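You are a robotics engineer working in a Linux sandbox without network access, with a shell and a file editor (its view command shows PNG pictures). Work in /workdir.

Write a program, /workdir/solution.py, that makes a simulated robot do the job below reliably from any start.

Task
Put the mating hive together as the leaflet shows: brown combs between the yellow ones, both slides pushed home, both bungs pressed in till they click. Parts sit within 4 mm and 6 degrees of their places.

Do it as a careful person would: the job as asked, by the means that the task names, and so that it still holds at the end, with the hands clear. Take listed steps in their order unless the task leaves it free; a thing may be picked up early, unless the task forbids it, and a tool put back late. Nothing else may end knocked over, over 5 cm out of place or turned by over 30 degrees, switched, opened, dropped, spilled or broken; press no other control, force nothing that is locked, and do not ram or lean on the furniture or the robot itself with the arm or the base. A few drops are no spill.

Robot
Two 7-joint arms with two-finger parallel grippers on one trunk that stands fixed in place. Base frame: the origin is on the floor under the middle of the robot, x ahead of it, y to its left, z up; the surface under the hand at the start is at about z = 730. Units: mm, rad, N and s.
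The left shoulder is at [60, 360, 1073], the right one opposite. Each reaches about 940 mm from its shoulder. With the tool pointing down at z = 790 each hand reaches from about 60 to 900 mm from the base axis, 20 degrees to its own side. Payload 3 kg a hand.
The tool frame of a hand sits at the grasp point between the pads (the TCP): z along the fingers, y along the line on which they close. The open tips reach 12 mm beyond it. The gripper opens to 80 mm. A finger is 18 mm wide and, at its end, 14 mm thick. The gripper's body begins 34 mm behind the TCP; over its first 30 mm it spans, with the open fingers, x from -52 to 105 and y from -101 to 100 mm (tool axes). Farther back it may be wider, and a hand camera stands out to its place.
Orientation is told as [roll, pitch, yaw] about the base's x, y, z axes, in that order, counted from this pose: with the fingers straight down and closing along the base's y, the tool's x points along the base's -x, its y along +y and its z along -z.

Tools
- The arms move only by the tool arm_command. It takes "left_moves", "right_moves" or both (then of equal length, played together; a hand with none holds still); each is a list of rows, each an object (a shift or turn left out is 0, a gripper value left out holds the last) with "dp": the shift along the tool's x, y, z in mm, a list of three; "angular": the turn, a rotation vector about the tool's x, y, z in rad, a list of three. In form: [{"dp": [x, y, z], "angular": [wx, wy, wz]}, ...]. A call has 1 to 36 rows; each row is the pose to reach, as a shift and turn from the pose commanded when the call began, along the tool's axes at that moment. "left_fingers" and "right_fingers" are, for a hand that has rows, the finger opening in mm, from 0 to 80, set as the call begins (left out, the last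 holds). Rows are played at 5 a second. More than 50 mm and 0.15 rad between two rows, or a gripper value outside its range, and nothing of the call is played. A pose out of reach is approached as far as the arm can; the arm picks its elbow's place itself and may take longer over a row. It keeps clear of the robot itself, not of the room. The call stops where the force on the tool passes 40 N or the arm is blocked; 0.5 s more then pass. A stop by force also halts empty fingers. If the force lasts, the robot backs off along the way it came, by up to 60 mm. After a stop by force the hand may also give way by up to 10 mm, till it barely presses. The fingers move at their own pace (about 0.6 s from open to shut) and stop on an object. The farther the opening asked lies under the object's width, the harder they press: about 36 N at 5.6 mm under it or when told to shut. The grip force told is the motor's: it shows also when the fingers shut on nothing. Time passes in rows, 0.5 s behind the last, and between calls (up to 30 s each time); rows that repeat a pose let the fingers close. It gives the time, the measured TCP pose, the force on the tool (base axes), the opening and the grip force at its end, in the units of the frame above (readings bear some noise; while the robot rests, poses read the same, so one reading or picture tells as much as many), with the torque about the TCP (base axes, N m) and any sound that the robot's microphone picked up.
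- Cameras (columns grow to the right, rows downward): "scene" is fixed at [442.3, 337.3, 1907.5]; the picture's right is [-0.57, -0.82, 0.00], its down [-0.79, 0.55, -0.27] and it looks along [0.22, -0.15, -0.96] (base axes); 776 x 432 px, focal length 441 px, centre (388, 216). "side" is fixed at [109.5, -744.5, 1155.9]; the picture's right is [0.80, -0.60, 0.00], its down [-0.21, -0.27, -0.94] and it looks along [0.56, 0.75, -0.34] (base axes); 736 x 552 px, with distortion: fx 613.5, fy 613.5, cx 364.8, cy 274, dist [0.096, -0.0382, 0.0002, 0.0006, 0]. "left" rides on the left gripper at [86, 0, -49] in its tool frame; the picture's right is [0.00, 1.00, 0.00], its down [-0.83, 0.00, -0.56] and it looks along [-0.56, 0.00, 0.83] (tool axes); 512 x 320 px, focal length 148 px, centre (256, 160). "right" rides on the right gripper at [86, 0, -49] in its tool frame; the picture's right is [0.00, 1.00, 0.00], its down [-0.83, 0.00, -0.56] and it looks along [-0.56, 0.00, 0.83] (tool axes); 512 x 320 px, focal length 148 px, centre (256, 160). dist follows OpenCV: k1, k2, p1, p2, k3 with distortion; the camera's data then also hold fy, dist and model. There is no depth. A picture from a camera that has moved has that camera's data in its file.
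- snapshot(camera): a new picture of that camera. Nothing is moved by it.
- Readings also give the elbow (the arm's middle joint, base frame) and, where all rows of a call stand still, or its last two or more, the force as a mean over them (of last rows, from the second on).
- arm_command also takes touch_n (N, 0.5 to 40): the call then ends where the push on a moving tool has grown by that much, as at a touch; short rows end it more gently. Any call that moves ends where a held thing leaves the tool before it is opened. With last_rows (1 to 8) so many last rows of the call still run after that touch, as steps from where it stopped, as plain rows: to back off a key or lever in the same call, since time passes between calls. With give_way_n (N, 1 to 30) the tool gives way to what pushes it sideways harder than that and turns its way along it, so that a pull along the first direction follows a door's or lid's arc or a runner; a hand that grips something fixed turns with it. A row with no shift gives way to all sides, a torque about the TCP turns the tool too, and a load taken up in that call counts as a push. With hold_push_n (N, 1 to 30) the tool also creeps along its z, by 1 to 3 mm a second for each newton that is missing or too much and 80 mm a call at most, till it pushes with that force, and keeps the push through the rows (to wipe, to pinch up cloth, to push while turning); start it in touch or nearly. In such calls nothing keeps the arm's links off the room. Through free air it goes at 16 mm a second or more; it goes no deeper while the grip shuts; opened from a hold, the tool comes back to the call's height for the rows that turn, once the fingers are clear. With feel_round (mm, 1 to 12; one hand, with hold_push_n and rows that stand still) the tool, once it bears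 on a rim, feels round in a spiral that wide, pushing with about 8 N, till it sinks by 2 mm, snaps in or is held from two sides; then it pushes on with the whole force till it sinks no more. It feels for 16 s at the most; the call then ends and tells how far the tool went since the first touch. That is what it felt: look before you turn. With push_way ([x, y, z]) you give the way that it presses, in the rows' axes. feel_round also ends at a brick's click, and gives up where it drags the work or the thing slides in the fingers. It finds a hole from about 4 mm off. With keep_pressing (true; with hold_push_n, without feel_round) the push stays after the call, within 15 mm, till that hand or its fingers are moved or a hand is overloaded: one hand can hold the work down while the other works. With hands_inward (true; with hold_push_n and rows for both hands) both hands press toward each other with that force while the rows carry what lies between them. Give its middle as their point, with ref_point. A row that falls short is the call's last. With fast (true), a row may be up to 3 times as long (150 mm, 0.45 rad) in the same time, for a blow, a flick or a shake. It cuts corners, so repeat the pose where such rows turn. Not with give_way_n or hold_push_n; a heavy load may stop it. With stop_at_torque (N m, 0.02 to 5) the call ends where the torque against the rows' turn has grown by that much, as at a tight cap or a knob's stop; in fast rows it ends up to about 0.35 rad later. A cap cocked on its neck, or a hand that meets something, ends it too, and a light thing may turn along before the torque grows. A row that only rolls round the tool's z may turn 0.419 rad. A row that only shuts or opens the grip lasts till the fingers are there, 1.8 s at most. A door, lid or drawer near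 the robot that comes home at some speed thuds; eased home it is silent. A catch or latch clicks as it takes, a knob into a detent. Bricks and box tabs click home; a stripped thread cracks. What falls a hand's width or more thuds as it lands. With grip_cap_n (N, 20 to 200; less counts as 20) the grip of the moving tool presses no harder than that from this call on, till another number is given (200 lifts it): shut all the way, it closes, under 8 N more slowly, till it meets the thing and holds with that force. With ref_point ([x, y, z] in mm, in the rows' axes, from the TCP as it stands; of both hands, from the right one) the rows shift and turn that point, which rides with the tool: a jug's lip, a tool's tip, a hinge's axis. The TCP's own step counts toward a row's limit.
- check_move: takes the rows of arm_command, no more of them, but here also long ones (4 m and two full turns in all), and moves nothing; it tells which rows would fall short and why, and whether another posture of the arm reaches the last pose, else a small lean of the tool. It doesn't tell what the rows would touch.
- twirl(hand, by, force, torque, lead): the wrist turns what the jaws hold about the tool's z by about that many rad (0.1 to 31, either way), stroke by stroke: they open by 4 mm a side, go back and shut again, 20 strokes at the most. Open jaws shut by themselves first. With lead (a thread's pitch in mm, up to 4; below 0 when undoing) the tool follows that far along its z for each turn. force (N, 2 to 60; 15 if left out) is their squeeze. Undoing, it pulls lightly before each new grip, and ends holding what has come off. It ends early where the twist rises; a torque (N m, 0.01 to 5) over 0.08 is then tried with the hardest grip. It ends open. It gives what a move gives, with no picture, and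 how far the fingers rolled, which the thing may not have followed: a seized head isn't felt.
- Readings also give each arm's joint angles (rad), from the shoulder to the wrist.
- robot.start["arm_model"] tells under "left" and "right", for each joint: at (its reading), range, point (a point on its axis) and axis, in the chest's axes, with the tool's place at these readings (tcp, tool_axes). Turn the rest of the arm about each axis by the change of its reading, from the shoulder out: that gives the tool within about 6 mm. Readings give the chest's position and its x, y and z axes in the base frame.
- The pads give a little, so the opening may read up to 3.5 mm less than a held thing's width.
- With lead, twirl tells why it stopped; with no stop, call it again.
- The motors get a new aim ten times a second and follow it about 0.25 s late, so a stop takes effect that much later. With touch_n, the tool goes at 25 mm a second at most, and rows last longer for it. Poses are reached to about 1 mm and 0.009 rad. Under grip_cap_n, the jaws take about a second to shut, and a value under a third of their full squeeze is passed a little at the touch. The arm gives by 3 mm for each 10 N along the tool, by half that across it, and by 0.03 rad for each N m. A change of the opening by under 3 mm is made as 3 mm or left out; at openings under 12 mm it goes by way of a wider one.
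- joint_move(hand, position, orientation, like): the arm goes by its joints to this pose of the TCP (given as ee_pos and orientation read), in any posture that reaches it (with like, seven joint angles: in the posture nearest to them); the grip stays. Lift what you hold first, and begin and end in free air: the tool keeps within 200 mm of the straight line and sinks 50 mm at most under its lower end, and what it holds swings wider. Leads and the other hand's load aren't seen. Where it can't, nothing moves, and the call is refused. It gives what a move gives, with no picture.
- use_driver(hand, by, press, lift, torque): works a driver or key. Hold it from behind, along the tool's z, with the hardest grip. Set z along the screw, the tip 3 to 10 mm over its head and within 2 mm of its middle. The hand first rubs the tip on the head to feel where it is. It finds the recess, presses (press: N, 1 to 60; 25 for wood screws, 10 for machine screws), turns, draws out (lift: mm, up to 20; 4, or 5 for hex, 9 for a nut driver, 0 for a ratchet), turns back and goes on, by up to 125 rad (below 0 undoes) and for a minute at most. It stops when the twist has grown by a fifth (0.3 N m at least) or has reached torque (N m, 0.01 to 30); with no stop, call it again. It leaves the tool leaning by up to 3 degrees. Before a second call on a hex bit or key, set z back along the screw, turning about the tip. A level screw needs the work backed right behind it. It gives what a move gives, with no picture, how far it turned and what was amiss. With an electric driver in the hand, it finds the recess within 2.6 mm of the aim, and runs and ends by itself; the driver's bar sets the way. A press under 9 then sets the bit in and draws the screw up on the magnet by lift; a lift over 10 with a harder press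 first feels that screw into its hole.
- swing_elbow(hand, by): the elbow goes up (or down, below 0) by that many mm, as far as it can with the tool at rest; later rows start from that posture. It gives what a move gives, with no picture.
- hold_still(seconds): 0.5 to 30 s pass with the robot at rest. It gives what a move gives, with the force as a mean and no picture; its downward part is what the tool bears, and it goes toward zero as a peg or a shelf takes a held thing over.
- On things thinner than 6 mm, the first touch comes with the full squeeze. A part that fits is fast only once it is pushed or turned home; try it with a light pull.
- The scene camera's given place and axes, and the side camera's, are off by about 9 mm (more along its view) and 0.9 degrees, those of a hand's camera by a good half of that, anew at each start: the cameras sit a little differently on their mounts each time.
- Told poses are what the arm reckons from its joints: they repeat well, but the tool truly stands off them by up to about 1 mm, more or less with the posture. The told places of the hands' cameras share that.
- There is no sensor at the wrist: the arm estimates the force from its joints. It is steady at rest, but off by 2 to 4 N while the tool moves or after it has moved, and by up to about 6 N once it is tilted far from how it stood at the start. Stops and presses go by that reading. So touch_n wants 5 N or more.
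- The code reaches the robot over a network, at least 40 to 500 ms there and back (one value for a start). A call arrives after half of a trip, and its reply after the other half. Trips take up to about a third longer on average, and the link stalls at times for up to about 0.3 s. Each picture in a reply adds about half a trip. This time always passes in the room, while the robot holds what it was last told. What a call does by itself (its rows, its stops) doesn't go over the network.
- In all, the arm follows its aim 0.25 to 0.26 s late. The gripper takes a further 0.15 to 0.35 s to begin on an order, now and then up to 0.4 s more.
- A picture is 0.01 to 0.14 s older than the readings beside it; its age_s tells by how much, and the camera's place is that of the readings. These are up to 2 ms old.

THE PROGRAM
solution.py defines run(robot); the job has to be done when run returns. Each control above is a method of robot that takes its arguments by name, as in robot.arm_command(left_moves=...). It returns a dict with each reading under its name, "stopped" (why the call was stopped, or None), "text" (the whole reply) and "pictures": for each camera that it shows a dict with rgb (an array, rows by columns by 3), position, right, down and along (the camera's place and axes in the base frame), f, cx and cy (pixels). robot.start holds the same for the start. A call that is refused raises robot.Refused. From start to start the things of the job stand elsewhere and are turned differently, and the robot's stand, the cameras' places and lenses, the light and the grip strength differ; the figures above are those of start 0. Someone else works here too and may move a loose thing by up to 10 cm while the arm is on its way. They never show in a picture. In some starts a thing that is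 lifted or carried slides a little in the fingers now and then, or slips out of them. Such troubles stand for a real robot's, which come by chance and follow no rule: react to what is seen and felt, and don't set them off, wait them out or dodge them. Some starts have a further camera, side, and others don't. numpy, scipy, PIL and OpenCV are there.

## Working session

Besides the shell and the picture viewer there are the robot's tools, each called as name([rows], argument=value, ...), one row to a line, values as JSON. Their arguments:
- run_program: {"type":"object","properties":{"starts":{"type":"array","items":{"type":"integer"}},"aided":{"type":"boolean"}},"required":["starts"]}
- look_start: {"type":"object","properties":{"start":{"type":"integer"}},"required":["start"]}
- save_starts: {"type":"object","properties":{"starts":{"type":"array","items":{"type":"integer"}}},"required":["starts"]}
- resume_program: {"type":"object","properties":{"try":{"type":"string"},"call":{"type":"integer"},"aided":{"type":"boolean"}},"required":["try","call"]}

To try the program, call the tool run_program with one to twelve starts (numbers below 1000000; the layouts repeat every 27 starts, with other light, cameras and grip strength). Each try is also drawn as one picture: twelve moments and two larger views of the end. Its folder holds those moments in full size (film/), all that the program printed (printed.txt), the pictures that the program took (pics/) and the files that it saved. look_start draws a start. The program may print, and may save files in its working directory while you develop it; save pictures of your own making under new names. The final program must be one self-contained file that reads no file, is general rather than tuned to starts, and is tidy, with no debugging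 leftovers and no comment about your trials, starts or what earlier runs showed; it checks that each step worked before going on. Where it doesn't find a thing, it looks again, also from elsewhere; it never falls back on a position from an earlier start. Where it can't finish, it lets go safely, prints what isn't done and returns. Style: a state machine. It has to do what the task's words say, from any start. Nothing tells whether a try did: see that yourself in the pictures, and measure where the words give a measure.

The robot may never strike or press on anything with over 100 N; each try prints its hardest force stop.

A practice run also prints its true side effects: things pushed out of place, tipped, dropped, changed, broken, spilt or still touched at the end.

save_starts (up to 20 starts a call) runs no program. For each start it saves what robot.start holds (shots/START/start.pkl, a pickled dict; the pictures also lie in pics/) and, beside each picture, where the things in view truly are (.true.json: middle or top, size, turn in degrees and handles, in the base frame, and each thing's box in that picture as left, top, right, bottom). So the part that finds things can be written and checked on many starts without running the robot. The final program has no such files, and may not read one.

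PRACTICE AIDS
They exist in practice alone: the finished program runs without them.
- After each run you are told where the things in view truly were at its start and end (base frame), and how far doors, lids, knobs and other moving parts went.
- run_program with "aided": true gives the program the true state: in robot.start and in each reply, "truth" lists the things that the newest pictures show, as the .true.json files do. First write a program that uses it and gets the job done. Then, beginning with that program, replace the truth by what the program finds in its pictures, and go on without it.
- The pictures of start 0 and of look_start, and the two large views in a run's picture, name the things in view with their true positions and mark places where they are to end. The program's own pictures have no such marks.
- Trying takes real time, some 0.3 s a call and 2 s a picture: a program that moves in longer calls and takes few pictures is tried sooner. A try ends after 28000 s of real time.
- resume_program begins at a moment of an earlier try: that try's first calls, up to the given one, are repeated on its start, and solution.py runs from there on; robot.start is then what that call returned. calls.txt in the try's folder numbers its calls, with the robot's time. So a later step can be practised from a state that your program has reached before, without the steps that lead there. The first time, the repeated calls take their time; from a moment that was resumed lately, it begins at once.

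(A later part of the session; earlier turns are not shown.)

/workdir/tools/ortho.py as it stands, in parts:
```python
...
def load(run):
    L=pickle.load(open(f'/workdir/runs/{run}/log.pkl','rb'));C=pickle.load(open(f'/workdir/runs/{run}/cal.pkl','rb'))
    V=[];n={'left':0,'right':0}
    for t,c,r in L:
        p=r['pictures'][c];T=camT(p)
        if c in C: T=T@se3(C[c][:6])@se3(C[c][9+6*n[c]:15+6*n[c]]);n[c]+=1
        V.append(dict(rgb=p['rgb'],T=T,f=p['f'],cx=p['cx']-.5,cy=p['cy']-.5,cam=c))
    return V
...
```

```bash
cd /workdir && cat src/e_arm.py && sed -n 1,200p src/f_plan.py
```

```text
# ---------------------------------------------------------------- the arms

SIDE = {"left": 1, "right": -1}
OTHER = {"left": "right", "right": "left"}
UPPER_ARM, FOREARM, WRIST_OFFSET, HAND_LENGTH = 326.6, 392.8, 88.0, 207.0
FULL_STRETCH = 713.0
TWIST_RANGE = (-195.0, 105.0)


class Trouble(Exception):
    """A step didn't go as planned."""


def tool_pose(x, y, z, yaw=0.0, tilt=0.0):
    """Fingers down, turned by yaw, and tilted away from the hand camera's side."""
    return shift(x, y, z) @ turn("z", yaw) @ turn("y", -tilt) @ TOOL_DOWN


class Posture:
    """How an arm with its elbow up reaches a tool pose."""

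    def __init__(self, hand, tool):
        self.hand, self.tool = hand, tool
        self.shoulder = np.array([60.0, 360.0 * SIDE[hand], 1073.0])
        z = tool[:3, 2]
        flange = tool[:3, 3] - HAND_LENGTH * z
        forearm = (flange - self.shoulder) * [1, 1, 0]
        for _ in range(5):
            link = forearm - (forearm @ z) * z
            self.link = link / (np.sqrt(link @ link) + 1e-9)
            self.wrist = flange - WRIST_OFFSET * self.link
            line = self.wrist - self.shoulder
            self.stretch, level = np.sqrt(line @ line), np.hypot(line[0], line[1])
            cosine = (FOREARM ** 2 + self.stretch ** 2 - UPPER_ARM ** 2) / (2 * FOREARM * self.stretch)
            slope = np.arctan2(line[2], level) - np.arccos(min(cosine, 1))
            outward = line * [1, 1, 0] / level
            forearm = outward * np.cos(slope - 0.212) + UP * np.sin(slope - 0.212)
        self.elbow = self.wrist - FOREARM * (outward * np.cos(slope) + UP * np.sin(slope))
        self.bend = np.degrees(np.arccos(np.clip(forearm @ z, -1, 1)))
        lift = outward * -np.sin(slope - 0.212) + UP * np.cos(slope - 0.212)
        self.roll = np.degrees(np.arccos(np.clip(-unit(z - (z @ forearm) * forearm) @ lift, -1, 1)))
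        turned = np.degrees(np.arctan2(-self.link @ tool[:3, 1], -self.link @ tool[:3, 0])) * SIDE[hand]
        self.twist = (turned + 225) % 360 - 225

    @property
    def feasible(self):
        return (330 < self.stretch < FULL_STRETCH and 8 < self.bend < 160 and self.roll < 95
                and TWIST_RANGE[0] < self.twist < TWIST_RANGE[1])

    @property
    def strain(self):
        """Zero for an easy posture, about one next to a limit."""
        excess = [(self.stretch - 680) / 30, (35 - self.bend) / 25, (self.roll - 45) / 40,
                  (self.twist - 80) / 30, (-170 - self.twist) / 30]
        return float((np.maximum(excess, 0) ** 2).sum())

    def balls(self):
        """Centres and radii of balls that cover the wrist and the forearm."""
        flange = self.wrist + WRIST_OFFSET * self.link
        centres = [flange + self.tool[:3, 2] * k for k in (-30, 30, 85)] + list(np.linspace(self.wrist, self.elbow, 6))
        return np.array(centres), np.array([58, 58, 56, 85, 80, 72, 72, 72, 80])

    def twisted(self, twist):
        return self.tool @ turn("z", (self.twist - twist) * SIDE[self.hand])


def within_reach(hand, tool):
    """The pose, drawn in toward the shoulder if it is too far out."""
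    for _ in range(2):
        posture = Posture(hand, tool)
        excess = max(posture.stretch - FULL_STRETCH + 2, 0)
        tool = shift(*(unit((posture.shoulder - posture.wrist) * [1, 1, 0]) * excess)) @ tool
    return tool


def sweep(hand, start, end, step=20.0):
    """Poses from start to end on a straight line, turning the way round that the wrist allows."""
    twists = Posture(hand, start).twist, Posture(hand, end).twist
    axis = np.cross(start[:3, 2], end[:3, 2])
    tip = unit(axis) * np.arctan2(np.linalg.norm(axis), start[:3, 2] @ end[:3, 2])
    count = int(max(apart(start, end)[0] / step, abs(twists[1] - twists[0]) * 4 / step,
                    np.degrees(np.linalg.norm(tip)) * 4 / step)) + 1
    poses = []
    for share in np.arange(1, count) / count:
        tool = twist(np.r_[0, 0, 0, tip * share]) @ start
        tool[:3, 3] = start[:3, 3] + (end[:3, 3] - start[:3, 3]) * share
        poses.append(Posture(hand, within_reach(hand, tool)).twisted(twists[0] + (twists[1] - twists[0]) * share))
    return poses + [end]


def paced(start, poses, pace, spin):
    """Rows along a path of poses: at most pace mm and spin degrees each, eased at both ends."""
    path = [start] + list(poses)
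    marks = np.cumsum([0] + [max(d / pace, a / spin, 1e-6) for d, a in map(apart, path, path[1:])])
    count = int(np.ceil(marks[-1] + min(marks[-1], 2.0)))
    speeds = np.minimum(np.minimum(np.arange(1, count + 1), np.arange(count, 0, -1)) / 3, 1)
    rows = []
    for mark in np.cumsum(speeds) / speeds.sum() * marks[-1]:
        k = min(max(np.searchsorted(marks, mark), 1), len(marks) - 1)
        rows.append(between(path[k - 1], path[k], (mark - marks[k - 1]) / (marks[k] - marks[k - 1])))
    return rows


class Arms:
    """The robot's controls in terms of poses in the base frame."""

    def __init__(self, robot):
        self.robot, self.reply = robot, robot.start
        self.mounts = {camera: np.eye(4) for camera in HANDS + ("scene",)}

    def tool(self, hand):
        axes = Rotation.from_euler("xyz", self.reply[hand + "_orientation"]).as_matrix()
        return frame(self.reply[hand + "_ee_pos"], axes) @ TOOL_DOWN

    def opening(self, hand):
        return self.reply[hand + "_opening"]

    def force(self, hand):
        return np.array(self.reply[hand + "_wrist_force"])

    def heard(self, word):
        return any(word in line for line in self.reply["text"].splitlines() if "sound" in line or "heard" in line)

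    def play(self, hand, rows, fingers=None, **options):
        """Plays rows of poses; gives the reason if the arm stopped on the way."""
        start = self.tool(hand)
        for first in range(0, len(rows), 36):
            batch = rows[first:first + 36]
            steps = [untwist(inverse(start) @ row) for row in batch]
            order = {hand + "_moves": [{"dp": s[:3].tolist(), "angular": s[3:].tolist()} for s in steps]}
            if fingers is not None:
                order[hand + "_fingers"] = float(fingers)
            self.reply = self.robot.arm_command(**order, **options)
            start = batch[-1]
            if self.reply["stopped"]:
                return self.reply["stopped"]
            if "out of reach" in self.reply["text"] and max(apart(self.tool(hand), start)) > 6:
                return "out of reach"
        return None

    def move(self, hand, *poses, pace=35.0, spin=6.0, **options):
        rows = paced(self.tool(hand), poses, pace, spin)
        return self.play(hand, rows + rows[-1:], **options)

    def travel(self, hand, *poses, **options):
        """A move through what should be free air."""
        stopped = self.move(hand, *poses, **options)
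        if stopped:
            raise Trouble(f"the {hand} arm stopped: {stopped}")

    def settle(self, hand, tool):
        """Short moves until the measured pose is the given one."""
        for _ in range(3):
            if max(apart(self.tool(hand), tool)) > 0.25:
                self.travel(hand, tool, pace=10, spin=3)

    def fingers(self, hand, opening, **options):
        self.play(hand, [self.tool(hand)] * 4, fingers=opening, **options)
        return self.opening(hand)

    def snapshot(self, camera):
        picture = self.robot.snapshot(camera=camera)["pictures"][camera]
        return View(camera, picture, self.mounts, {hand: self.tool(hand) for hand in HANDS},
                    {hand: self.opening(hand) for hand in HANDS})


# ------------------------------------------------------------------ planning

Grip = namedtuple("Grip", "pose width opening cost")
Transfer = namedtuple("Transfer", "thing hand grip place track", defaults=[None])
Pull = namedtuple("Pull", "thing hand press way")
FLIPS = (np.eye(4), HALF_TURN)
HOVER = 70.0
BENCH_EDGE = 545.0
FIRST_LEAN = 12.0


class Place:
    """Where a thing is to go: a pose on a host (or on the bench), and the way in as shifts from it."""

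    def __init__(self, host, pose, way=((0, 0, 10), (0, 0, 0)), leaning=False):
        self.host, self.pose, self.way, self.leaning = host, pose, np.array(way, float), leaning

    def at(self, offset=(0, 0, 0)):
        return (self.host.pose if self.host else np.eye(4)) @ shift(*offset) @ self.pose


def pinch(x, y, tip, yaw, tilt):
    """The tool pose that has the fingers' lowest corner at that height."""
    angle = np.radians(tilt)
    return tool_pose(x, y, tip + 12.6 * np.cos(angle) + 9.5 * abs(np.sin(angle)), yaw, tilt)


def make_grips():
    def fan(x, y, tip, yaw, width, opening, tilts=(0, 10, 20, 30), cost=0.0):
        return [Grip(pinch(x, y, tip, yaw + side, way * tilt), width, opening, cost + 0.5 * (tilt / 30) ** 2)
                for tilt in tilts for way in (1, -1)[:1 + (tilt > 0)] for side in (0, 180)]

    def leaning(x, z, lean, width, opening, cost):
        return [Grip(tool_pose(x, 0, z, 0, lean) @ flip, width, opening, cost) for flip in FLIPS]

    grips = {
        "body": [grip for y in (-62, 62) for x in (-88, -45, 0, 36, 90)
                 for grip in fan(x, y, 88, 0, 14, 36, (0, 15), abs(x) / 200)],
        "floor": [Grip(tool_pose(0, -22, 17, 90, tilt), 22.6, 45, (tilt - 22) / 20) for tilt in (22, 27)]
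        + fan(0, -19, 4, 90, 22.6, 45, (0,), 1.0),
        "gate": [grip for lean in (5, 15, 25, 35, 45, 55, 70, 90, 110)
                 for grip in leaning(-18.5, 70 if lean < 30 else 67, lean, 15.2, 34, 0.5 * ((lean - 25) / 30) ** 2)]
        + [Grip(tool_pose(-16, 0, 65.5, 0, 90) @ turn("z", side), 17, 34, 2) for side in (-90, 90)],
        "gate edges": [grip for x, z, opening in ((0, 58, 76), (0, 64, 68), (5, 28, 70)) for lean in range(-120, 30, 12)
                       for grip in leaning(x, z, lean, 59.6, opening, (76 - opening) / 20)],
        "grid": fan(0, 0, 82, 90, 3.8, 24),
        "feeder": fan(0, 0, 78, 0, 8, 30, (0, 8, 16, 24)),
        "comb": fan(0, 0, 77, 90, 16, 28, (0, 10, 20, 28, 35)),
        "foundation": fan(0, 0, 85.5, 90, 16, 28, (0, 10, 20, 28, 35)),
        "crown": fan(0, 0, 8.5, 0, 14.6, 40) + fan(0, 0, 8.5, 90, 54, 78, cost=0.2),
        "bung": [grip for yaw in range(0, 180, 30) for grip in fan(0, 0, 10.5, yaw, 33.6, 56, (0, 15, 28))],
        "roof": fan(0, 0, 70, 0, 17.6, 42, (0, 10, 20, 30)),
    }
    return grips


GRIPS = make_grips()


def gap(one, pose, other, other_pose, limit):
    """The distance between two shapes, or the limit if they are farther apart."""
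    relative = inverse(other_pose) @ pose
    if np.linalg.norm(apply(relative, one.middle) - other.middle) > one.radius + other.radius + limit:
        return limit
    least = limit
    for source, target, T in ((one, other, relative), (other, one, inverse(relative))):
        points = apply(T, source.shell)
        points = points[((points > target.low - limit - 4) & (points < target.high + limit + 4)).all(1)]
        if not len(points):
            break
        least = min(least, target.distance(points).min())
    return least


def shape_clear(shape, pose, things, margin):
    return all(gap(shape, pose, thing.shape, thing.pose, margin) >= margin for thing in things)


def hand_clear(hand, tool, opening, things, margin=0.5):
    """Whether the fingers keep that margin from the bench and the things, and the rest of the arm a wider one."""
    for shape, pose in hand_bodies(tool, opening):
        room = margin if shape is FINGER else margin + 2.5
        if apply(pose, shape.corners)[:, 2].min() < TABLE + room or not shape_clear(shape, pose, things, room):
            return False
    centres, radii = Posture(hand, tool).balls()
    return all((thing.shape.distance(apply(inverse(thing.pose), centres)) > radii + margin).all()
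               for thing in things if apply(thing.pose, thing.shape.corners)[:, 2].max() > (centres[:, 2] - radii).min())


def effort(hand, *tools):
    """The worst strain in these poses; infinite if the arm can't take one of them."""
    worst = 0.0
    for tool in tools:
        posture = Posture(hand, tool)
        if not posture.feasible:
            return np.inf
        worst = max(worst, posture.strain)
    return worst


def shaft_clear(hand, tool, opening, things):
    """Whether a hand can come straight down to this pose."""
    return all(hand_clear(hand, shift(z=z) @ tool, opening, things) for z in (0, 8, 20, 40, HOVER))


def letting_go(thing, grip):
    """The opening at which a hand lets go."""
    return grip.width + 4 if thing.kind in ("comb", "foundation") else grip.opening


def family(thing, things):
    """A thing with all that it carries."""
    return [thing] + [member for guest in things if guest.host is thing for member in family(guest, things)]


def without(things, *unwanted):
    return [thing for thing in things if thing not in unwanted]


class Planner:
    """Finds ways to move one thing, with all that it carries, among the others."""

    def __init__(self, thing, things):
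        self.thing, self.grips = thing, GRIPS[thing.kind]
        self.rest_angle = GATE_RESTS[0] if thing.kind == "gate" else 0
        self.members = family(thing, things)
        self.others = without(things, *self.members)

    def copies(self, pose):
        """The thing and its guests as they would stand with the thing at that pose."""
        moved, copies = pose @ inverse(self.thing.pose), {}
        for member in self.members:
            copies[member] = Thing(member.kind, moved @ member.pose, host=copies.get(member.host))
        return list(copies.values())

    def options(self, poses, among=None):
        """The hands and grips whose arm can hold the thing in all these poses, easiest first."""
        among = [(0, hand, grip) for hand in HANDS for grip in self.grips] if among is None else among
        rated = [(max(cost, grip.cost + effort(hand, *(pose @ grip.pose for pose in poses))), hand, grip)
                 for cost, hand, grip in among]
        return sorted((option for option in rated if option[0] < np.inf), key=lambda option: option[0])

    def takes(self, pose, among=None):
        return self.options([pose, shift(z=HOVER) @ pose], among)

    def puts(self, place, among=None):
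        return self.options([place.at(offset) for offset in place.way], among)

    def can_take(self, hand, grip, pose):
        return shaft_clear(hand, pose @ grip.pose, grip.opening, self.others + self.copies(pose))

    def can_put(self, hand, grip, place):
        end = place.at(place.way[-1])
        return (shaft_clear(hand, end @ grip.pose, letting_go(self.thing, grip), self.others + self.copies(end))
                and all(hand_clear(hand, place.at(offset) @ grip.pose, grip.width, self.others) for offset in place.way))

    def way_free(self, place):
        """Whether the thing itself has room on its way in."""
        hive = place.host and (place.host.host or place.host)
        strangers = without(self.others, *family(hive, self.others)) if hive else self.others
        return all(shape_clear(member.shape, member.pose, strangers, 3 if place.host else 14)
                   for offset in place.way for member in self.copies(place.at(offset)))

    def beginnings(self):
        """The hands and grips that can take the thing from where it is."""
        return (option for option in self.takes(self.thing.pose) if self.can_take(*option[1:], self.thing.pose))

    def endings(self, places):
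        """The hands and grips that can put the thing in one of these places."""
        return (option for place in places if self.way_free(place) for option in self.puts(place)
                if self.can_put(*option[1:], place))

    def direct(self, places, pose=None):
        """The easiest transfer with one grip to any of these places, or None."""
        pose = self.thing.pose if pose is None else pose
        takes = self.takes(pose)
        options = [(*option, place) for place in places if self.way_free(place) for option in self.puts(place, takes)]
        for _, hand, grip, place in sorted(options, key=lambda option: option[0]):
            if self.can_take(hand, grip, pose) and self.can_put(hand, grip, place):
                return Transfer(self.thing, hand, grip, place)
        return None

    def rests(self, places):
        """Free poses on the bench from which one grip takes the thing to one of these places."""
        rest = resting(self.thing.kind, turn("y", self.rest_angle))
        endings = {(hand, id(grip)): (cost, hand, grip) for cost, hand, grip in self.endings(places[:4])
                   if (rest @ grip.pose)[2, 2] < -0.6}
        spots = sorted(itertools.product(range(590, 760, 30), range(-320, 321, 40)),
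                       key=lambda spot: np.hypot(3 * (spot[0] - 600), spot[1]))
        for x, y in spots[:60] if endings else ():
            rated = []
            for yaw in range(0, 30 if self.thing.kind == "bung" else 360, 30):
                pose = on_table(x, y, yaw) @ rest
                if apply(pose, self.thing.shape.corners)[:, 0].min() > BENCH_EDGE and self.way_free(Place(None, pose)):
                    options = self.takes(pose, endings.values())[:4]
                    rated.append((next((cost for cost, hand, grip in options if self.can_take(hand, grip, pose)), 9), pose))
            yield from (pose for cost, pose in sorted(rated, key=lambda pair: pair[0]) if cost < 1.8)
```

```bash
cd /workdir && sed -n 200,420p src/f_plan.py; cat dev/t_plan.py dev/tp
```

```text
    def relay(self, places):
        """A transfer to a place on the bench from which the thing can be taken on, or None."""
        rest = turn("y", self.rest_angle)
        beginnings = [option for option in self.beginnings() if (rest @ option[2].pose)[2, 2] < -0.6]
        for pose in itertools.islice(self.rests(places), 40 if beginnings else 0):
            for _, hand, grip in self.puts(Place(None, pose), beginnings)[:6]:
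                if self.can_put(hand, grip, Place(None, pose)):
                    return Transfer(self.thing, hand, grip, Place(None, pose))
        return None

    def find(self, places):
        """The next move that brings the thing toward one of these places, or None."""
        last_resort = {"gate": self.turn_over, "roof": self.pull}.get(self.thing.kind, lambda _: None)
        return self.direct(places) or self.relay(places) or last_resort(places)

    def turn_over(self, places):
        """A move toward laying the gate on its back, when its tab can't be gripped as it is."""
        edges = EdgePlanner(self.thing, self.others + [self.thing])
        flats = itertools.islice(self.rests(places), 12 * any(edges.beginnings()))
        leans = [Place(None, leaned(flat, FIRST_LEAN), leaning=True) for flat in flats]
        return edges.direct(leans) or edges.relay(leans) if leans else None

    def pull(self, places):
        """How to press on the ridge of a roof that is out of reach and slide it nearer, or None."""
        pose, pulls = self.thing.pose, []
        hand = "left" if pose[1, 3] > 0 else "right"
        shoulder = np.array([60, 360 * SIDE[hand], TABLE])
        for along in (0, -70, 70, -120, 120) if any(self.endings(places)) else ():
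            point = apply(pose, [along, 0, self.thing.shape.high[2]])
            heading = np.degrees(np.arctan2(*(point - shoulder)[1::-1]))
            presses = (pinch(*point + 4 * UP, heading, tilt) for tilt in (0, 10, 20, 30, 38, 45))
            press = next((press for press in presses if effort(hand, press, shift(z=HOVER) @ press) < 1
                          and shaft_clear(hand, press, 0, self.others + [self.thing])), None)
            for angle in () if press is None else (0, 30, -30, 60, -60):
                step, moved = apply(turn("z", heading + angle), [-20, 0, 0]), pose
                for count in range(1, 9):
                    moved = towed(moved, along, step)
                    if not (shape_clear(self.thing.shape, moved, self.others, 12)
                            and hand_clear(hand, shift(*count * step) @ press, 0, self.others + self.copies(moved))):
                        break
                    pulls.append((count + abs(along) / 60, moved, Pull(self.thing, hand, press, count * step)))
        for _, moved, pull in sorted(pulls, key=lambda option: option[0]):
            if self.direct(places, moved) and self.direct(places, shift(x=15) @ moved):
                return pull
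        return min(pulls, key=lambda option: np.linalg.norm(option[1][:3, 3] - shoulder), default=[None])[-1]


def towed(pose, along, step, gyration=140.0):
    """Where a thing slides to when a point on its x axis is moved by that step."""
    forward, sideways, _ = pose[:3, :3].T @ step
    share = sideways / (along ** 2 + gyration ** 2)
    return pose @ shift(forward, share * gyration ** 2) @ turn("z", np.degrees(share * along))


class EdgePlanner(Planner):
    """Plans for a gate that is held by its edges."""

    def __init__(self, thing, things):
        super().__init__(thing, things)
        self.grips, self.rest_angle = GRIPS["gate edges"], GATE_RESTS[1]

    def can_put(self, hand, grip, place):
        path = laying_down(place.pose, place.pose @ grip.pose) if place.leaning else []
        return (effort(hand, *path) < 1.5 and super().can_put(hand, grip, place)
                and all(hand_clear(hand, tool, grip.opening, self.others) for tool in path[::2]))


def leaned(pose, lean):
    """The pose of a gate that has the same bottom edge on the bench and leans backward by that angle."""
    return on_table(*apply(pose, [2, 0, 0])[:2], yaw_of(pose @ turn("z", 90)) - 90) @ turn("y", lean) @ shift(x=-2)


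def laying_down(pose, tool):
    """Tool poses that lower a leaning gate, held by its edges, onto its back: it turns between the fingers."""
    held = apply(inverse(pose), tool[:3, 3])
    upright = tool_pose(0, 0, 0, yaw_of(tool @ turn("z", 90)) + 90)
    path = []
    for share in np.linspace(0, 1, 9):
        step = between(tool, upright, share)
        step[:3, 3] = apply(leaned(pose, FIRST_LEAN + share * (76 - FIRST_LEAN)), held)
        path.append(step)
    return path


def route(hand, start, end, opening, things, load=None):
    """A path up from start, across and down to end that is clear, for a load (in the tool's frame) too."""
    def free(tool):
        return ((load is None or shape_clear(load.shape, tool @ load.pose, things, 8))
                and Posture(hand, tool).stretch < FULL_STRETCH + 2 and hand_clear(hand, tool, opening, things, 8))

    level = max(start[2, 3], end[2, 3])
    for rise in range(0, 260, 20):
        ends = [within_reach(hand, shift(z=level + rise - pose[2, 3]) @ pose) for pose in (start, end)]
        line = [ends[0]] + sweep(hand, *ends)
        for bulge in (0, 45, 90)[:1 + 2 * (len(line) > 6)]:
            path = [shift(x=-bulge * np.sin(np.pi * k / (len(line) - 1))) @ tool for k, tool in enumerate(line)]
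            if all(free(path[k]) for k in np.argsort(np.arange(len(path)) * 0.618 % 1)):
                return path + [end]
    return None


def awkwardness(x, y, yaw, step):
    """How badly the body stands for that step.  The slides need room in front of it, the rest wants it near."""
    depth = x - (815 if step.kind in ("floor", "gate") else 730)
    return (depth / 45) ** 2 + ((y + 15) / 60) ** 2 + (wrap(yaw + 90) / 20) ** 2


class Stands:
    """Where on the bench the body can be slid to, and by which way."""

    GRID = np.stack(np.meshgrid(np.arange(700, 1001, 10), np.arange(-260, 201, 10), np.arange(-180, 180, 5), indexing="ij"), -1)

    def __init__(self, body, things):
        self.body, self.planner, self.nodes = body, Planner(body, things), self.GRID.reshape(-1, 3)
        self.room = self._room()
        toll = 1 + (np.maximum(24 - self.room, 0) / 6) ** 3 + np.maximum(self.nodes[:, 0] - 890, 0) / 15
        index, links = np.arange(len(self.nodes)).reshape(self.GRID.shape[:3]), []
        for step in list(itertools.product((-1, 0, 1), repeat=3))[:13]:
            a, b = index.ravel(), np.roll(index, step, (0, 1, 2)).ravel()
            near = (abs(self.nodes[a, :2] - self.nodes[b, :2]) <= 10).all(1)
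            links.append(np.c_[a, b, np.linalg.norm(step) * (toll[a] + toll[b]) / 2][near])
        a, b, length = np.vstack(links).T
        self.here = np.r_[body.pose[:2, 3], yaw_of(body.pose)]
        start = np.argmin(np.hypot(*(self.nodes[:, :2] - self.here[:2]).T) + abs(wrap(self.nodes[:, 2] - self.here[2])))
        graph = csr_matrix((length, (a.astype(int), b.astype(int))), shape=(len(toll), len(toll)))
        self.cost, self.previous = dijkstra(graph, False, start, return_predecessors=True)

    def _room(self):
        """For each stand, the distance between the body's outline and the nearest other thing."""
        def cells(points):
            return np.clip((points[..., :2] - (400, -800)) / 2, 0, 799).round().astype(np.int32)

        free = np.ones((800, 800), np.uint8)
        for thing in self.planner.others:
            cv2.fillConvexPoly(free, cv2.convexHull(cells(apply(thing.pose, thing.shape.corners))), 0)
        distance = 2 * (cv2.distanceTransform(free, cv2.DIST_L2, 5) - cv2.distanceTransform(1 - free, cv2.DIST_L2, 5))
        outline = np.vstack([apply(member.pose, member.shape.edge_points[::3]) for member in self.planner.copies(np.eye(4))])
        outline = outline[(outline[:, 2] < 20) & ((abs(outline[:, :2]) > (135, 68)).any(1))]
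        room = np.zeros(self.GRID.shape[:3])
        for k, yaw in enumerate(self.GRID[0, 0, :, 2]):
            where = cells(self.GRID[:, :, k, None, :2] + apply(turn("z", yaw), outline)[:, :2])
            room[:, :, k] = distance[where[..., 1], where[..., 0]].min(-1)
        return room.ravel()

    def suits(self, node, step, part, direct):
        """Whether the step can be done with the body there, or a little off that stand."""
        for slack in ((3, 0, 0), (-3, 3, 0), (-3, -3, 0)):
            copies = self.planner.copies(on_table(*self.nodes[node] + slack))
            mover = Planner(part, self.planner.others + copies)
            places = step.places(next(copy for copy in copies if copy.kind == step.host))
            if not (mover.direct(places) if direct else mover.find(places)):
                return False
        return True

    def better(self, step, part, gain=-np.inf):
        """The first drag toward a stand that suits the step and is by that gain less awkward, or None."""
        rating = awkwardness(*self.nodes.T, step)
        allowed = (self.room > 9) & (self.cost > 0) & (abs(self.nodes[:, 2] + 90) <= 20) & (rating < awkwardness(*self.here, step) - gain)
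        goals = np.flatnonzero(allowed)
        goals = goals[np.argsort((rating + self.cost / 40 + np.maximum(20 - self.room, 0) / 10)[goals])]
        goal = next(itertools.chain((node for node in goals[:900] if self.suits(node, step, part, True)),
                                    (node for node in goals[:900:23] if self.suits(node, step, part, False))), None)
        return None if goal is None else self._drag(self._path(goal))

    def _path(self, node):
        nodes = [node]
        while self.previous[nodes[-1]] >= 0:
            nodes.append(self.previous[nodes[-1]])
        stands = np.vstack([self.here] + [self.nodes[k] for k in (nodes[:-1] or nodes)[::-1]])
        stands[:, 2] = np.unwrap(stands[:, 2], period=360)
        for _ in range(3):
            stands[1:-1] = (stands[:-2] + stands[1:-1] + stands[2:]) / 3
        return [on_table(*stand) for stand in stands]

    def _drag(self, path):
        """The grip that takes the body farthest along the path."""
        planner, rated = self.planner, []
        for _, hand, grip in planner.takes(path[0]):
            strains = list(itertools.takewhile(lambda strain: strain < 1.3, (effort(hand, pose @ grip.pose) for pose in path)))
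            if len(strains) > 1:
                rated.append((grip.cost + max(strains) - len(strains) - 3 * (len(strains) == len(path)), len(strains), hand, grip))
        for _, count, hand, grip in sorted(rated, key=lambda option: option[0]):
            if (planner.can_take(hand, grip, path[0]) and planner.can_take(hand, grip, path[count - 1])
                    and all(hand_clear(hand, pose @ grip.pose, grip.width, planner.others, 5) for pose in path[:count:2])):
                return Transfer(self.body, hand, grip, Place(None, path[count - 1], [(0, 0, 0)]), path[1:count])
        return None


# ---------------------------------------------------------------- the leaflet

class Step:
    """One part's place in the hive: on which host, the way in, and the heights at which it could catch."""

    def __init__(self, name, kind, seat, way, catch, host="body"):
        self.name, self.kind, self.seat, self.catch, self.host = name, kind, seat, catch, host
        self.way = [(0, 0, offset) if np.isscalar(offset) else offset for offset in way]
        self.thing, self.done = None, False

    def places(self, host):
        turns = {"floor": (0,), "gate": (0,), "bung": range(0, 360, 30)}.get(self.kind, (0, 180))
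        return [Place(host, self.seat @ turn("z", angle), self.way) for angle in turns]


def leaflet():
    return ([Step("floor slide", "floor", shift(0, -69, 8.7), [(0, -134, 25), (0, -134, 0), (0, -70, 0), (0, -14, 0)], None),
             Step("entrance slide", "gate", shift(-139, 0, 16.5), [(-10, 0, 66), 62, 0], (53, 47)),
             Step("queen grid", "grid", shift(GROOVE, 0, 17), [120, 0], (94, 87)),
             Step("feeder", "feeder", shift(95, 0, 17), [120, 0], (108, 90))]
            + [Step(f"brown comb {k}", "comb", shift(NOTCHES[k], 0, 29), [108, 0], (14, 2)) for k in (2, 1, 3)]
            + [Step("yellow frame by the grid", "foundation", shift(NOTCHES[4], 0, 29), [108, 7.5], (14, 8)),
               Step("yellow frame by the entrance", "foundation", shift(NOTCHES[0], 0, 29), [108, 11.5], (14, 12)),
               Step("crown board", "crown", shift(0, 0, 125), [20, 0], (3, 0))]
            + [Step(f"bung {k + 1}", "bung", shift(x, 0, -3), [25, 0], (9, 0), "crown") for k, x in enumerate(HOLES)]
            + [Step("roof", "roof", shift(0, 0, 115), [50, 0], (20, 0))])
exec(open('/workdir/dev/lib.py').read())
def tilt(T): return round(np.degrees(np.arccos(min(-T[2,2],1)))*np.sign(-T[2,0]+1e-9))
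def world(s):
    th=truth(s);K={t.kind:t for t in th}
    for t in th:
        if t.kind in('comb','foundation'):t.host=K['rack']
        elif t.kind=='grid' or (t.kind=='gate' and lean_of(t.pose)<6):t.host=K['block']
        elif t.kind!='gate':t.pose[2,3]=TABLE
        elif lean_of(t.pose)>60:t.pose[2,3]+=TABLE-apply(t.pose,t.shape.corners)[:,2].min()
    if os.path.exists('/workdir/dev/leaf.pkl'):
        L=pickle.load(open('/workdir/dev/leaf.pkl','rb'))[s];th.append(Thing('leaflet',L if 890<L[0,3]<1010 and s!=23 else on_table(950,400,-90)))
    return th,K
def put(t,pose,th):
    M=pose@inverse(t.pose)
    for u in family(t,th):u.pose=M@u.pose
for s in eval(sys.argv[1]):
    th,K=world(s);out=[];t0=time.time();steps=leaflet();B=K['body'];slow=0
    for st in steps:
        t1=time.time()
        def stand(gain=-np.inf):
            SS=Stands(B,th);tr=SS.better(st,[t for t in th if t.kind==st.kind and t not in[y.thing for y in steps]][0],gain)
            if not tr:return False
            g=min(gap(B.shape,p,t.shape,t.pose,30) for p in tr.track for t in SS.planner.others)
            out.append('B%s%d|%d(%d,%d,%d)'%(tr.hand[0],tr.grip.pose[0,3],g,*tr.place.pose[:2,3],yaw_of(tr.place.pose)));put(B,tr.place.pose,th);return True
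        if st.kind=='grid':
            while stand(1.5):pass
        host=K[st.host];pl=st.places(host);C=[t for t in th if t.kind==st.kind and t not in[x.thing for x in steps]]
        for k in range(7):
            tr=None
            for t in C:
                tr=tr or Planner(t,th).direct(pl)
            if tr:
                t=tr.thing;a=t.pose@tr.grip.pose;b=tr.place.at(tr.place.way[0])@tr.grip.pose;e=tr.place.at(tr.place.way[-1])@tr.grip.pose
                r=route(tr.hand,a,b,tr.grip.width,without(th,t),Thing(t.kind,inverse(tr.grip.pose)))
                ef=effort(tr.hand,a,b,e)
                (st.kind in('floor','gate','roof') or ef>.5 or not r or abs(tilt(e))>20) and out.append('%s%s%d%s%s'%(st.kind[:2],tr.hand[0].upper(),tilt(e),'' if ef<.5 else '~%.1f'%ef,'' if r else 'NOROUTE'));put(t,tr.place.at(),th);t.host=host;st.thing=t;break
            t=C[0];tr=Planner(t,th).find(pl)
            if isinstance(tr,Pull):al=apply(inverse(t.pose),tr.press[:3,3])[0];[setattr(t,'pose',towed(t.pose,al,tr.way/8)) for _ in range(8)];out.append('pull%d@%d(%d,%d)'%(tilt(tr.press),al,*tr.way[:2]));continue
            if tr and tr.place.leaning:out.append('flip%s(%d>%d)'%(tr.hand[0],tilt(t.pose@tr.grip.pose),tilt(tr.place.pose@tr.grip.pose)));t.pose=leaned(tr.place.pose,90);t.host=None;continue
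            if tr:out.append('relay%s(%d,%d)'%(tr.hand[0],*tr.place.pose[:2,3]));t.pose=tr.place.pose;t.host=None;continue
            if stand():continue
            out.append('FAIL-'+st.kind);put(t,pl[0].at(),th);t.host=host;st.thing=t;break
        slow=max(slow,time.time()-t1)
    print(s,' '.join(out),'%ds/%d'%(time.time()-t0,slow),flush=True)
#!/bin/bash
export OMP_NUM_THREADS=1 OPENBLAS_NUM_THREADS=1; cd /workdir; L=${1:-"list(range(27))"}
python dev/t_plan.py "$L[::2]" > /tmp/a & python dev/t_plan.py "$L[1::2]" > /tmp/b; wait; cat /tmp/a /tmp/b | sort -n
```

```bash
cd /workdir && cat dev/xb.py dev/dbg.py dev/lib.py dev/show.py dev/t_find.py dev/x4.py; cat shots/0/*scene*.true.json | head -80
```

```text
KIND={'hive body':'body','floor slide':'floor','entrance slide':'gate','queen grid':'grid','syrup feeder':'feeder','foundation frame':'foundation','comb frame':'comb','crown board':'crown','hive roof':'roof','cork bung':'bung','slotted block':'block','frame rack':'rack'}
def from_truth(L):
    out=[]
    for t in L:
        if t['name'] not in KIND: continue
        k=KIND[t['name']];R=turn('z',t['yaw'])@turn('y',-t['tilt'] if k=='gate' and t['tilt']<5 else t['tilt'] if k=='grid' else 0)
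        if k=='gate' and t['tilt']>5: R=turn('z',t['yaw'])@turn('y',t['tilt']*(1 if t['tilt']>80 else -1))
        out.append(Thing(k,shift(*t['centre'])@R@shift(*-SHAPES[k].middle)))
    return out
def tr(a,*names):
    r=a.robot.snapshot(camera='scene');L=r.get('truth') or []
    if isinstance(L,dict):L=L['things']
    print('   TRUE',[(KIND[t['name']],t['centre'],t['yaw'],t['tilt']) for t in L if KIND.get(t['name']) in names])
    return L
def go(a,h,T,**k):
    s=a.move(h,*sweep(h,a.tool(h),T),**k)
    if s:print('GO',h,s)
    return s
def grip(x,y,z,yaw,tilt): return tool_pose(x,y,z,yaw,tilt)
def start_things(robot):
    L=robot.start['truth']
    if isinstance(L,dict):L=L['things']
    th=from_truth(L);return th,{t.kind:t for t in th}
def calibrate(a,th):
    V=[]
    for x,y,z,yaw,t in[(690,170,1060,-35,-5),(700,300,1030,-90,-15),(600,300,1000,0,0)]:
        for h in HANDS: go(a,h,tool_pose(x,y*SIDE[h],z,yaw*SIDE[h],t))
        for h in HANDS: V.append(a.snapshot(h))
    fit({t:loose(t) for t in th},V,th,spans=(5,3,2),cameras=HANDS)
    print([(t.kind,fmt(t.pose),round(float(t.match),2)) for t in th]);return V

LOG=[]
def fmt(T): return '(%.1f %.1f %.1f y%.1f l%.1f)'%(*T[:3,3],yaw_of(T),lean_of(T))
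def dump():
    import pickle
    pickle.dump(LOG,open('views.pkl','wb'))
_snap=Arms.snapshot
def snapshot(self,camera):
    v=_snap(self,camera)
    LOG.append(dict(camera=camera,told=v.told,f=v.f,centre=v.centre,tools=v.tools,openings=v.openings,rgb=v.raw,mounts=dict(v.mounts),clock=self.reply['clock'],truth=self.reply.get('truth')))
    return v
Arms.snapshot=snapshot
_vi=View.__init__
def vi(self,camera,picture,*a):
    _vi(self,camera,picture,*a);self.raw=picture['rgb'];self.n=len(LOG)
View.__init__=vi
def say(a,h,tag=''):
    r=a.reply;extra=[l for l in r['text'].splitlines() if not l.startswith(('left_','right_','clock','chest','left j','right j'))]
    print('%.0f'%r['clock'],tag,h,a.tool(h)[:3,3].round(1),'F',r[h+'_wrist_force'],'T',r[h+'_torque'],'op',r[h+'_opening'],r[h+'_gripper_force'],[e[:150] for e in extra])
import sys,pickle,time,glob,json,os
sys.path.insert(0,'/workdir/tools')
for _f in sorted(glob.glob('/workdir/src/[a-y]*.py')): exec(compile(open(_f).read(),_f,'exec'))
from mont import mont,gam
def fmt(T): return '(%.1f %.1f %.1f y%.1f l%.1f)'%(*T[:3,3],yaw_of(T),lean_of(T))
KIND={'hive body':'body','floor slide':'floor','entrance slide':'gate','queen grid':'grid','syrup feeder':'feeder','foundation frame':'foundation','comb frame':'comb','crown board':'crown','hive roof':'roof','cork bung':'bung','slotted block':'block','frame rack':'rack'}
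def from_truth(L):
    out=[]
    for t in L:
        if t['name'] not in KIND: continue
        k=KIND[t['name']];R=turn('z',t['yaw'])@turn('y',-t['tilt'] if k=='gate' and t['tilt']<5 else t['tilt'] if k=='grid' else 0)
        if k=='gate' and t['tilt']>5: R=turn('z',t['yaw'])@turn('y',t['tilt']*(1 if t['tilt']>80 else -1))
        out.append(Thing(k,shift(*t['centre'])@R@shift(*-SHAPES[k].middle)))
    return out
def truth(s):
    T={}
    for f in sorted(glob.glob(f'/workdir/shots/{s%27}/pics/*.true.json')):
        for t in json.load(open(f))['things']: T[(t['name'],tuple(t['centre']))]=t
    return from_truth(T.values())
def load_views(path,keep_mounts=False):
    L=pickle.load(open(path,'rb'));m={c:np.eye(4) for c in HANDS+('scene',)};V=[]
    for e in L:
        T=e['told'];v=View(e['camera'],dict(rgb=e['rgb'],position=T[:3,3],right=T[:3,0],down=T[:3,1],along=T[:3,2],f=e['f'],cx=e['centre'][0]+.5,cy=e['centre'][1]+.5),e['mounts'] if keep_mounts else m,e['tools'],e['openings']);v.e=e;V.append(v)
    return V
def start_views(s):
    st=pickle.load(open(f'/workdir/shots/{s}/start.pkl','rb'))
    class R: start=st
    a=Arms(R)
    return [View(c,st['pictures'][c],a.mounts,{h:a.tool(h) for h in HANDS},{h:80 for h in HANDS}) for c in('left','right','scene')]
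def overlay(view,groups,sc=3,crop=None):
    im=gam(cv2.resize(np.clip(view.rgb,0,255).astype('u1')[:,:,::-1],None,fx=sc,fy=sc,interpolation=cv2.INTER_CUBIC))
    allp=[]
    for g in groups:
        if g.view is not view: continue
        px=view.project(apply(view.place(g.thing),g.points))[0];w=g.pull(.8)[1]/g.trust;allp.append(px)
        for p,a in zip(px,w): cv2.circle(im,tuple(np.round(((p+.5)*sc-.5)*16).astype(int)),12,(0,255,0) if a>.4 else (255,0,255),-1,cv2.LINE_AA,4)
    if crop and allp:
        p=np.vstack(allp);a=np.maximum(p.min(0)-crop,0)*sc;b=(p.max(0)+crop)*sc;im=im[int(a[1]):int(b[1]),int(a[0]):int(b[0])]
    return im
def draw(view,things,sc=2,crop=None):
    G=[Edges(view,t,things,2) for t in things];return overlay(view,[g for g in G if len(g.index)],sc,crop)
exec(open('/workdir/dev/lib.py').read())
L=pickle.load(open(sys.argv[1]+'/views.pkl','rb'));idx=eval(sys.argv[2]);sc=float(sys.argv[3]);ims=[]
for i in idx:
    im=gam(cv2.resize(L[i]['rgb'][:,:,::-1],None,fx=sc,fy=sc,interpolation=cv2.INTER_CUBIC))
    if len(sys.argv)>5: x0,y0,x1,y1=[int(v*sc) for v in eval(sys.argv[5])];im=np.ascontiguousarray(im[y0:y1,x0:x1])
    cv2.putText(im,str(i),(5,22),0,.7,(0,255,255),2);ims.append(im)
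mont(ims,int(sys.argv[4]));print([(i,e['camera']) for i,e in enumerate(L)][:0],len(L))
exec(open('/workdir/dev/lib.py').read())
def err(t,TR):
    return min((round(float(np.linalg.norm(t.middle-u.middle)),1),round(float(min(apart(t.pose,u.pose@f)[1] for f in([np.eye(4)] if t.kind in('body','floor','gate') else [np.eye(4),HALF_TURN]))))*(t.kind!='bung')) for u in TR if u.kind==t.kind) if any(u.kind==t.kind for u in TR) else (0,0)
for d in sys.argv[1:]:
    s=int(d.split('start')[1]);V=load_views(d+'/views.pkl')[:10];TR=truth(s);t0=time.time();K=identify(V)
    print(s,len(K),' '.join('%s%s%.2f/%.2f'%(t.kind[:4],'!%s'%(err(t,TR),) if err(t,TR)[0]>2.5 or err(t,TR)[1]>2 else ':',t.match,t.paint) for t in K if 0<t.match<.5 or err(t,TR)[0]>2.5 or err(t,TR)[1]>2),round(time.time()-t0),flush=True)
def run(robot):
    import sys;sys.stdout=open('log.txt','w',buffering=1)
    a=Arms(robot);th,K=start_things(robot);B=K['body'];B.pose[2,3]=TABLE
    def body():
        L=robot.snapshot(camera='scene')['truth'];L=L['things'] if isinstance(L,dict) else L
        b=[t for t in L if t['name']=='hive body'];p=[t for t in from_truth(L) if t.kind=='body']
        return (p[0].pose,b[0]['tilt'],b[0]['foot_top_z']) if b else (None,0,0)
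    go(a,'right',tool_pose(440,-450,1080));h='left'
    for x,tip,tilt in((-16,99,-28),(-6,99,28),(60+25,88,0),(-6,95,28)):
        P=on_table(*B.pose[:2,3],yaw_of(B.pose))
        opts=[(effort(h,P@G),G) for y in(-62,62) for G in(pinch(x,y,tip,0,tilt),pinch(x,y,tip,180,tilt))]
        e,G=min(opts,key=lambda o:o[0]);print('GRIP',x,tip,tilt,e)
        if e==np.inf:continue
        go(a,h,shift(z=80)@P@G,fingers=40);print(a.move(h,P@G,pace=15));a.settle(h,P@G);a.fingers(h,0);say(a,h,'shut')
        def rep(tag):
            b,t,z=body();print(tag,fmt(a.tool(h)@inverse(G)),'true',b is not None and fmt(b),t,z,a.opening(h),a.force(h))
        rep('shut')
        Q=shift(-5,20,0)@P@turn('z',25)
        print(a.move(h,*[between(P,Q,k/5)@G for k in range(1,6)],pace=12,spin=3));rep('dragged')
        print(a.move(h,*[between(Q,P,k/5)@G for k in range(1,6)],pace=12,spin=3));rep('back')
        print(a.move(h,shift(z=30)@P@G,pace=6));rep('lifted');print(a.move(h,P@G,pace=4));rep('down')
        a.fingers(h,40);a.move(h,shift(z=80)@a.tool(h));B.pose=body()[0];print(fmt(B.pose))cat: 'shots/0/*scene*.true.json': No such file or directory
```

```bash
cd /workdir && ls shots/0/pics; python - <<'E'
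import json,glob
for f in sorted(glob.glob('shots/0/pics/*.true.json'))[:4]:
    d=json.load(open(f));print(f,list(d.keys()))
    if 'scene' in f:
        for t in d['things']:print(t)
E
ls runs; cat runs/015*/log.txt | head -20; cat runs/015*/printed.txt | tail -30; cat dev/x3.py
```

```text
000_left.json
000_left.png
000_left.true.json
000_right.json
000_right.png
000_right.true.json
000_scene.json
000_scene.png
000_scene.true.json
000_side.json
000_side.png
000_side.true.json
shots/0/pics/000_left.true.json ['time_s', 'things']
shots/0/pics/000_right.true.json ['time_s', 'things']
shots/0/pics/000_scene.true.json ['time_s', 'things']
{'name': 'hive body', 'centre': [847.0, 42.0, 792.0], 'size': [308.0, 138.0, 125.0], 'yaw': -81.0, 'tilt': 0, 'foot_top_z': [730.0, 855.0], 'box': [334, 80, 447, 201]}
{'name': 'floor slide', 'centre': [630.0, 35.0, 740.0], 'size': [212.0, 159.0, 20.0], 'yaw': -88.0, 'tilt': 0, 'foot_top_z': [730.0, 750.0], 'box': [388, 171, 476, 221]}
{'name': 'entrance slide', 'centre': [623.0, -138.0, 772.0], 'size': [26.0, 60.0, 74.0], 'yaw': -76.0, 'tilt': 3, 'foot_top_z': [735.0, 810.0], 'box': [480, 160, 502, 181]}
{'name': 'queen grid', 'centre': [639.0, -200.0, 788.0], 'size': [4.0, 108.0, 104.0], 'yaw': -76.0, 'tilt': 2, 'foot_top_z': [736.0, 840.0], 'box': [484, 135, 525, 173]}
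{'name': 'syrup feeder', 'centre': [630.0, -287.0, 779.0], 'size': [48.0, 104.0, 98.0], 'yaw': -91.0, 'tilt': 0, 'foot_top_z': [730.0, 828.0], 'box': [508, 117, 553, 167]}
{'name': 'foundation frame', 'centre': [607.0, 262.0, 794.0], 'size': [16.0, 122.0, 92.0], 'yaw': -87.0, 'tilt': 0, 'foot_top_z': [748.0, 840.0], 'box': [350, 238, 370, 265]}
{'name': 'comb frame', 'centre': [601.0, 382.0, 794.0], 'size': [16.0, 122.0, 92.0], 'yaw': -87.0, 'tilt': 0, 'foot_top_z': [748.0, 840.0], 'box': [310, 267, 346, 312]}
{'name': 'comb frame', 'centre': [605.0, 302.0, 794.0], 'size': [16.0, 122.0, 92.0], 'yaw': -87.0, 'tilt': 0, 'foot_top_z': [748.0, 840.0], 'box': [337, 247, 373, 291]}
{'name': 'comb frame', 'centre': [609.0, 222.0, 794.0], 'size': [16.0, 122.0, 92.0], 'yaw': -87.0, 'tilt': 0, 'foot_top_z': [748.0, 840.0], 'box': [364, 228, 378, 246]}
{'name': 'foundation frame', 'centre': [603.0, 342.0, 794.0], 'size': [16.0, 122.0, 92.0], 'yaw': -87.0, 'tilt': 0, 'foot_top_z': [748.0, 840.0], 'box': [324, 258, 359, 302]}
{'name': 'crown board', 'centre': [795.0, 406.0, 743.0], 'size': [272.0, 138.0, 26.0], 'yaw': -99.0, 'tilt': 0, 'foot_top_z': [730.0, 756.0], 'box': [229, 195, 343, 284]}
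{'name': 'hive roof', 'centre': [893.0, -335.0, 775.0], 'size': [304.0, 176.0, 90.0], 'yaw': -13.0, 'tilt': 0, 'foot_top_z': [730.0, 820.0], 'box': [434, 14, 533, 124]}
{'name': 'cork bung', 'centre': [594.0, -383.0, 741.0], 'size': [34.0, 34.0, 23.0], 'yaw': -19.0, 'tilt': 0, 'foot_top_z': [730.0, 753.0], 'box': [552, 133, 566, 146]}
{'name': 'cork bung', 'centre': [652.0, -360.0, 741.0], 'size': [34.0, 34.0, 23.0], 'yaw': -16.0, 'tilt': 0, 'foot_top_z': [730.0, 753.0], 'box': [536, 122, 547, 133]}
{'name': 'slotted block', 'centre': [632.0, -174.0, 743.0], 'size': [90.0, 130.0, 26.0], 'yaw': -76.0, 'tilt': 0, 'foot_top_z': [730.0, 756.0], 'box': [465, 142, 523, 196]}
{'name': 'frame rack', 'centre': [605.0, 302.0, 783.0], 'size': [200.0, 138.0, 107.0], 'yaw': -87.0, 'tilt': 0, 'foot_top_z': [730.0, 837.0], 'box': [305, 223, 390, 319]}
shots/0/pics/000_side.true.json ['time_s', 'things']
003_start0
004_start0
005_start0
006_start17
006_start3
006_start5
007_start0
008_start0
009_start0
010_start0
011_start0
012_start9
013_start18
014_start28
014_start29
014_start34
014_start36
014_start37
014_start38
014_start41
014_start47
014_start50
014_start53
015_start10
GRIP -16 99 -28 inf
GRIP -6 99 28 inf
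GRIP 85 88 0 1.1944748671633922
None
14 shut left [814.6  93.9 830.4] F [0.7, 0.7, -0.6] T [-0.27, 0.19, 0.09] op 13.9 35.2 []
shut (884.6 15.5 729.7 y167.8 l0.1) true (884.6 15.7 729.5 y168.0 l0.0) 0 [730.0, 855.0] 13.9 [ 0.7  0.7 -0.6]
None
dragged (878.5 33.1 730.0 y-168.2 l0.3) true (879.6 32.6 730.5 y-169.0 l0.0) 0 [730.0, 855.0] 14.2 [ 0.2 -0.4 -0.5]
None
back (887.2 20.2 730.2 y170.0 l0.1) true (888.5 21.8 730.5 y171.0 l0.0) 0 [730.0, 855.0] 14.2 [0.6 1.1 0.6]
None
lifted (883.9 13.7 760.5 y167.3 l0.3) true (877.7 15.0 748.5 y167.0 l0.0) 7 [730.0, 891.0] 13.9 [-1.   0.8 -5.8]
None
down (886.2 14.6 732.8 y167.4 l1.0) true (884.7 15.0 730.5 y167.0 l0.0) 0 [730.0, 855.0] 13.9 [ 0.8 -1.  -2.8]
(885.7 15.0 729.5 y167.0 l0.0)
GRIP -6 95 28 inf
def run(robot):
    import sys;sys.stdout=open('log.txt','w',buffering=1)
    a=Arms(robot);th,K=start_things(robot);B=K['body'].pose;h='left'
    go(a,'right',tool_pose(550,-400,1050))
    def body(): 
        L=robot.snapshot(camera='scene')['truth'];L=L['things'] if isinstance(L,dict) else L
        b=[t for t in from_truth(L) if t.kind=='body'];return b[0].pose if b else None
    go(a,h,B@grip(0,-140,200,90,0),fingers=0)
    for d in(30,36,40,44,48,54,62,72,85,100):
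        a.move(h,B@grip(0,-135,125-d,90,0));a.move(h,B@grip(0,-69-16,125-d,90,0),pace=8);T=a.tool(h);a.move(h,B@grip(0,-135,125-d,90,0))
        a.snapshot(h);b=body()
        print(d,b is not None and (-69-apply(inverse(b),T[:3,3])[1]).round(1),b is not None and fmt(b))
    B=body();a.move(h,B@grip(0,-135,200,90,0));go(a,h,tool_pose(550,400,1050));h='right'
    go(a,h,B@grip(136+85,-135,200,90,0),fingers=0)
    for y0 in(85,65,50,35,20,5):
        a.move(h,B@grip(136+y0,-135,125-70+0,90,0) if 0 else B@grip(136+y0,-128,125-66,90,0));a.move(h,B@grip(136+y0,-69-22,125-66,90,0),pace=8);T=a.tool(h);a.move(h,B@grip(136+y0,-128,125-66,90,0))
        b=body();print(y0,apply(inverse(T)@b,[136,-69,125]).round(1),fmt(b))
```

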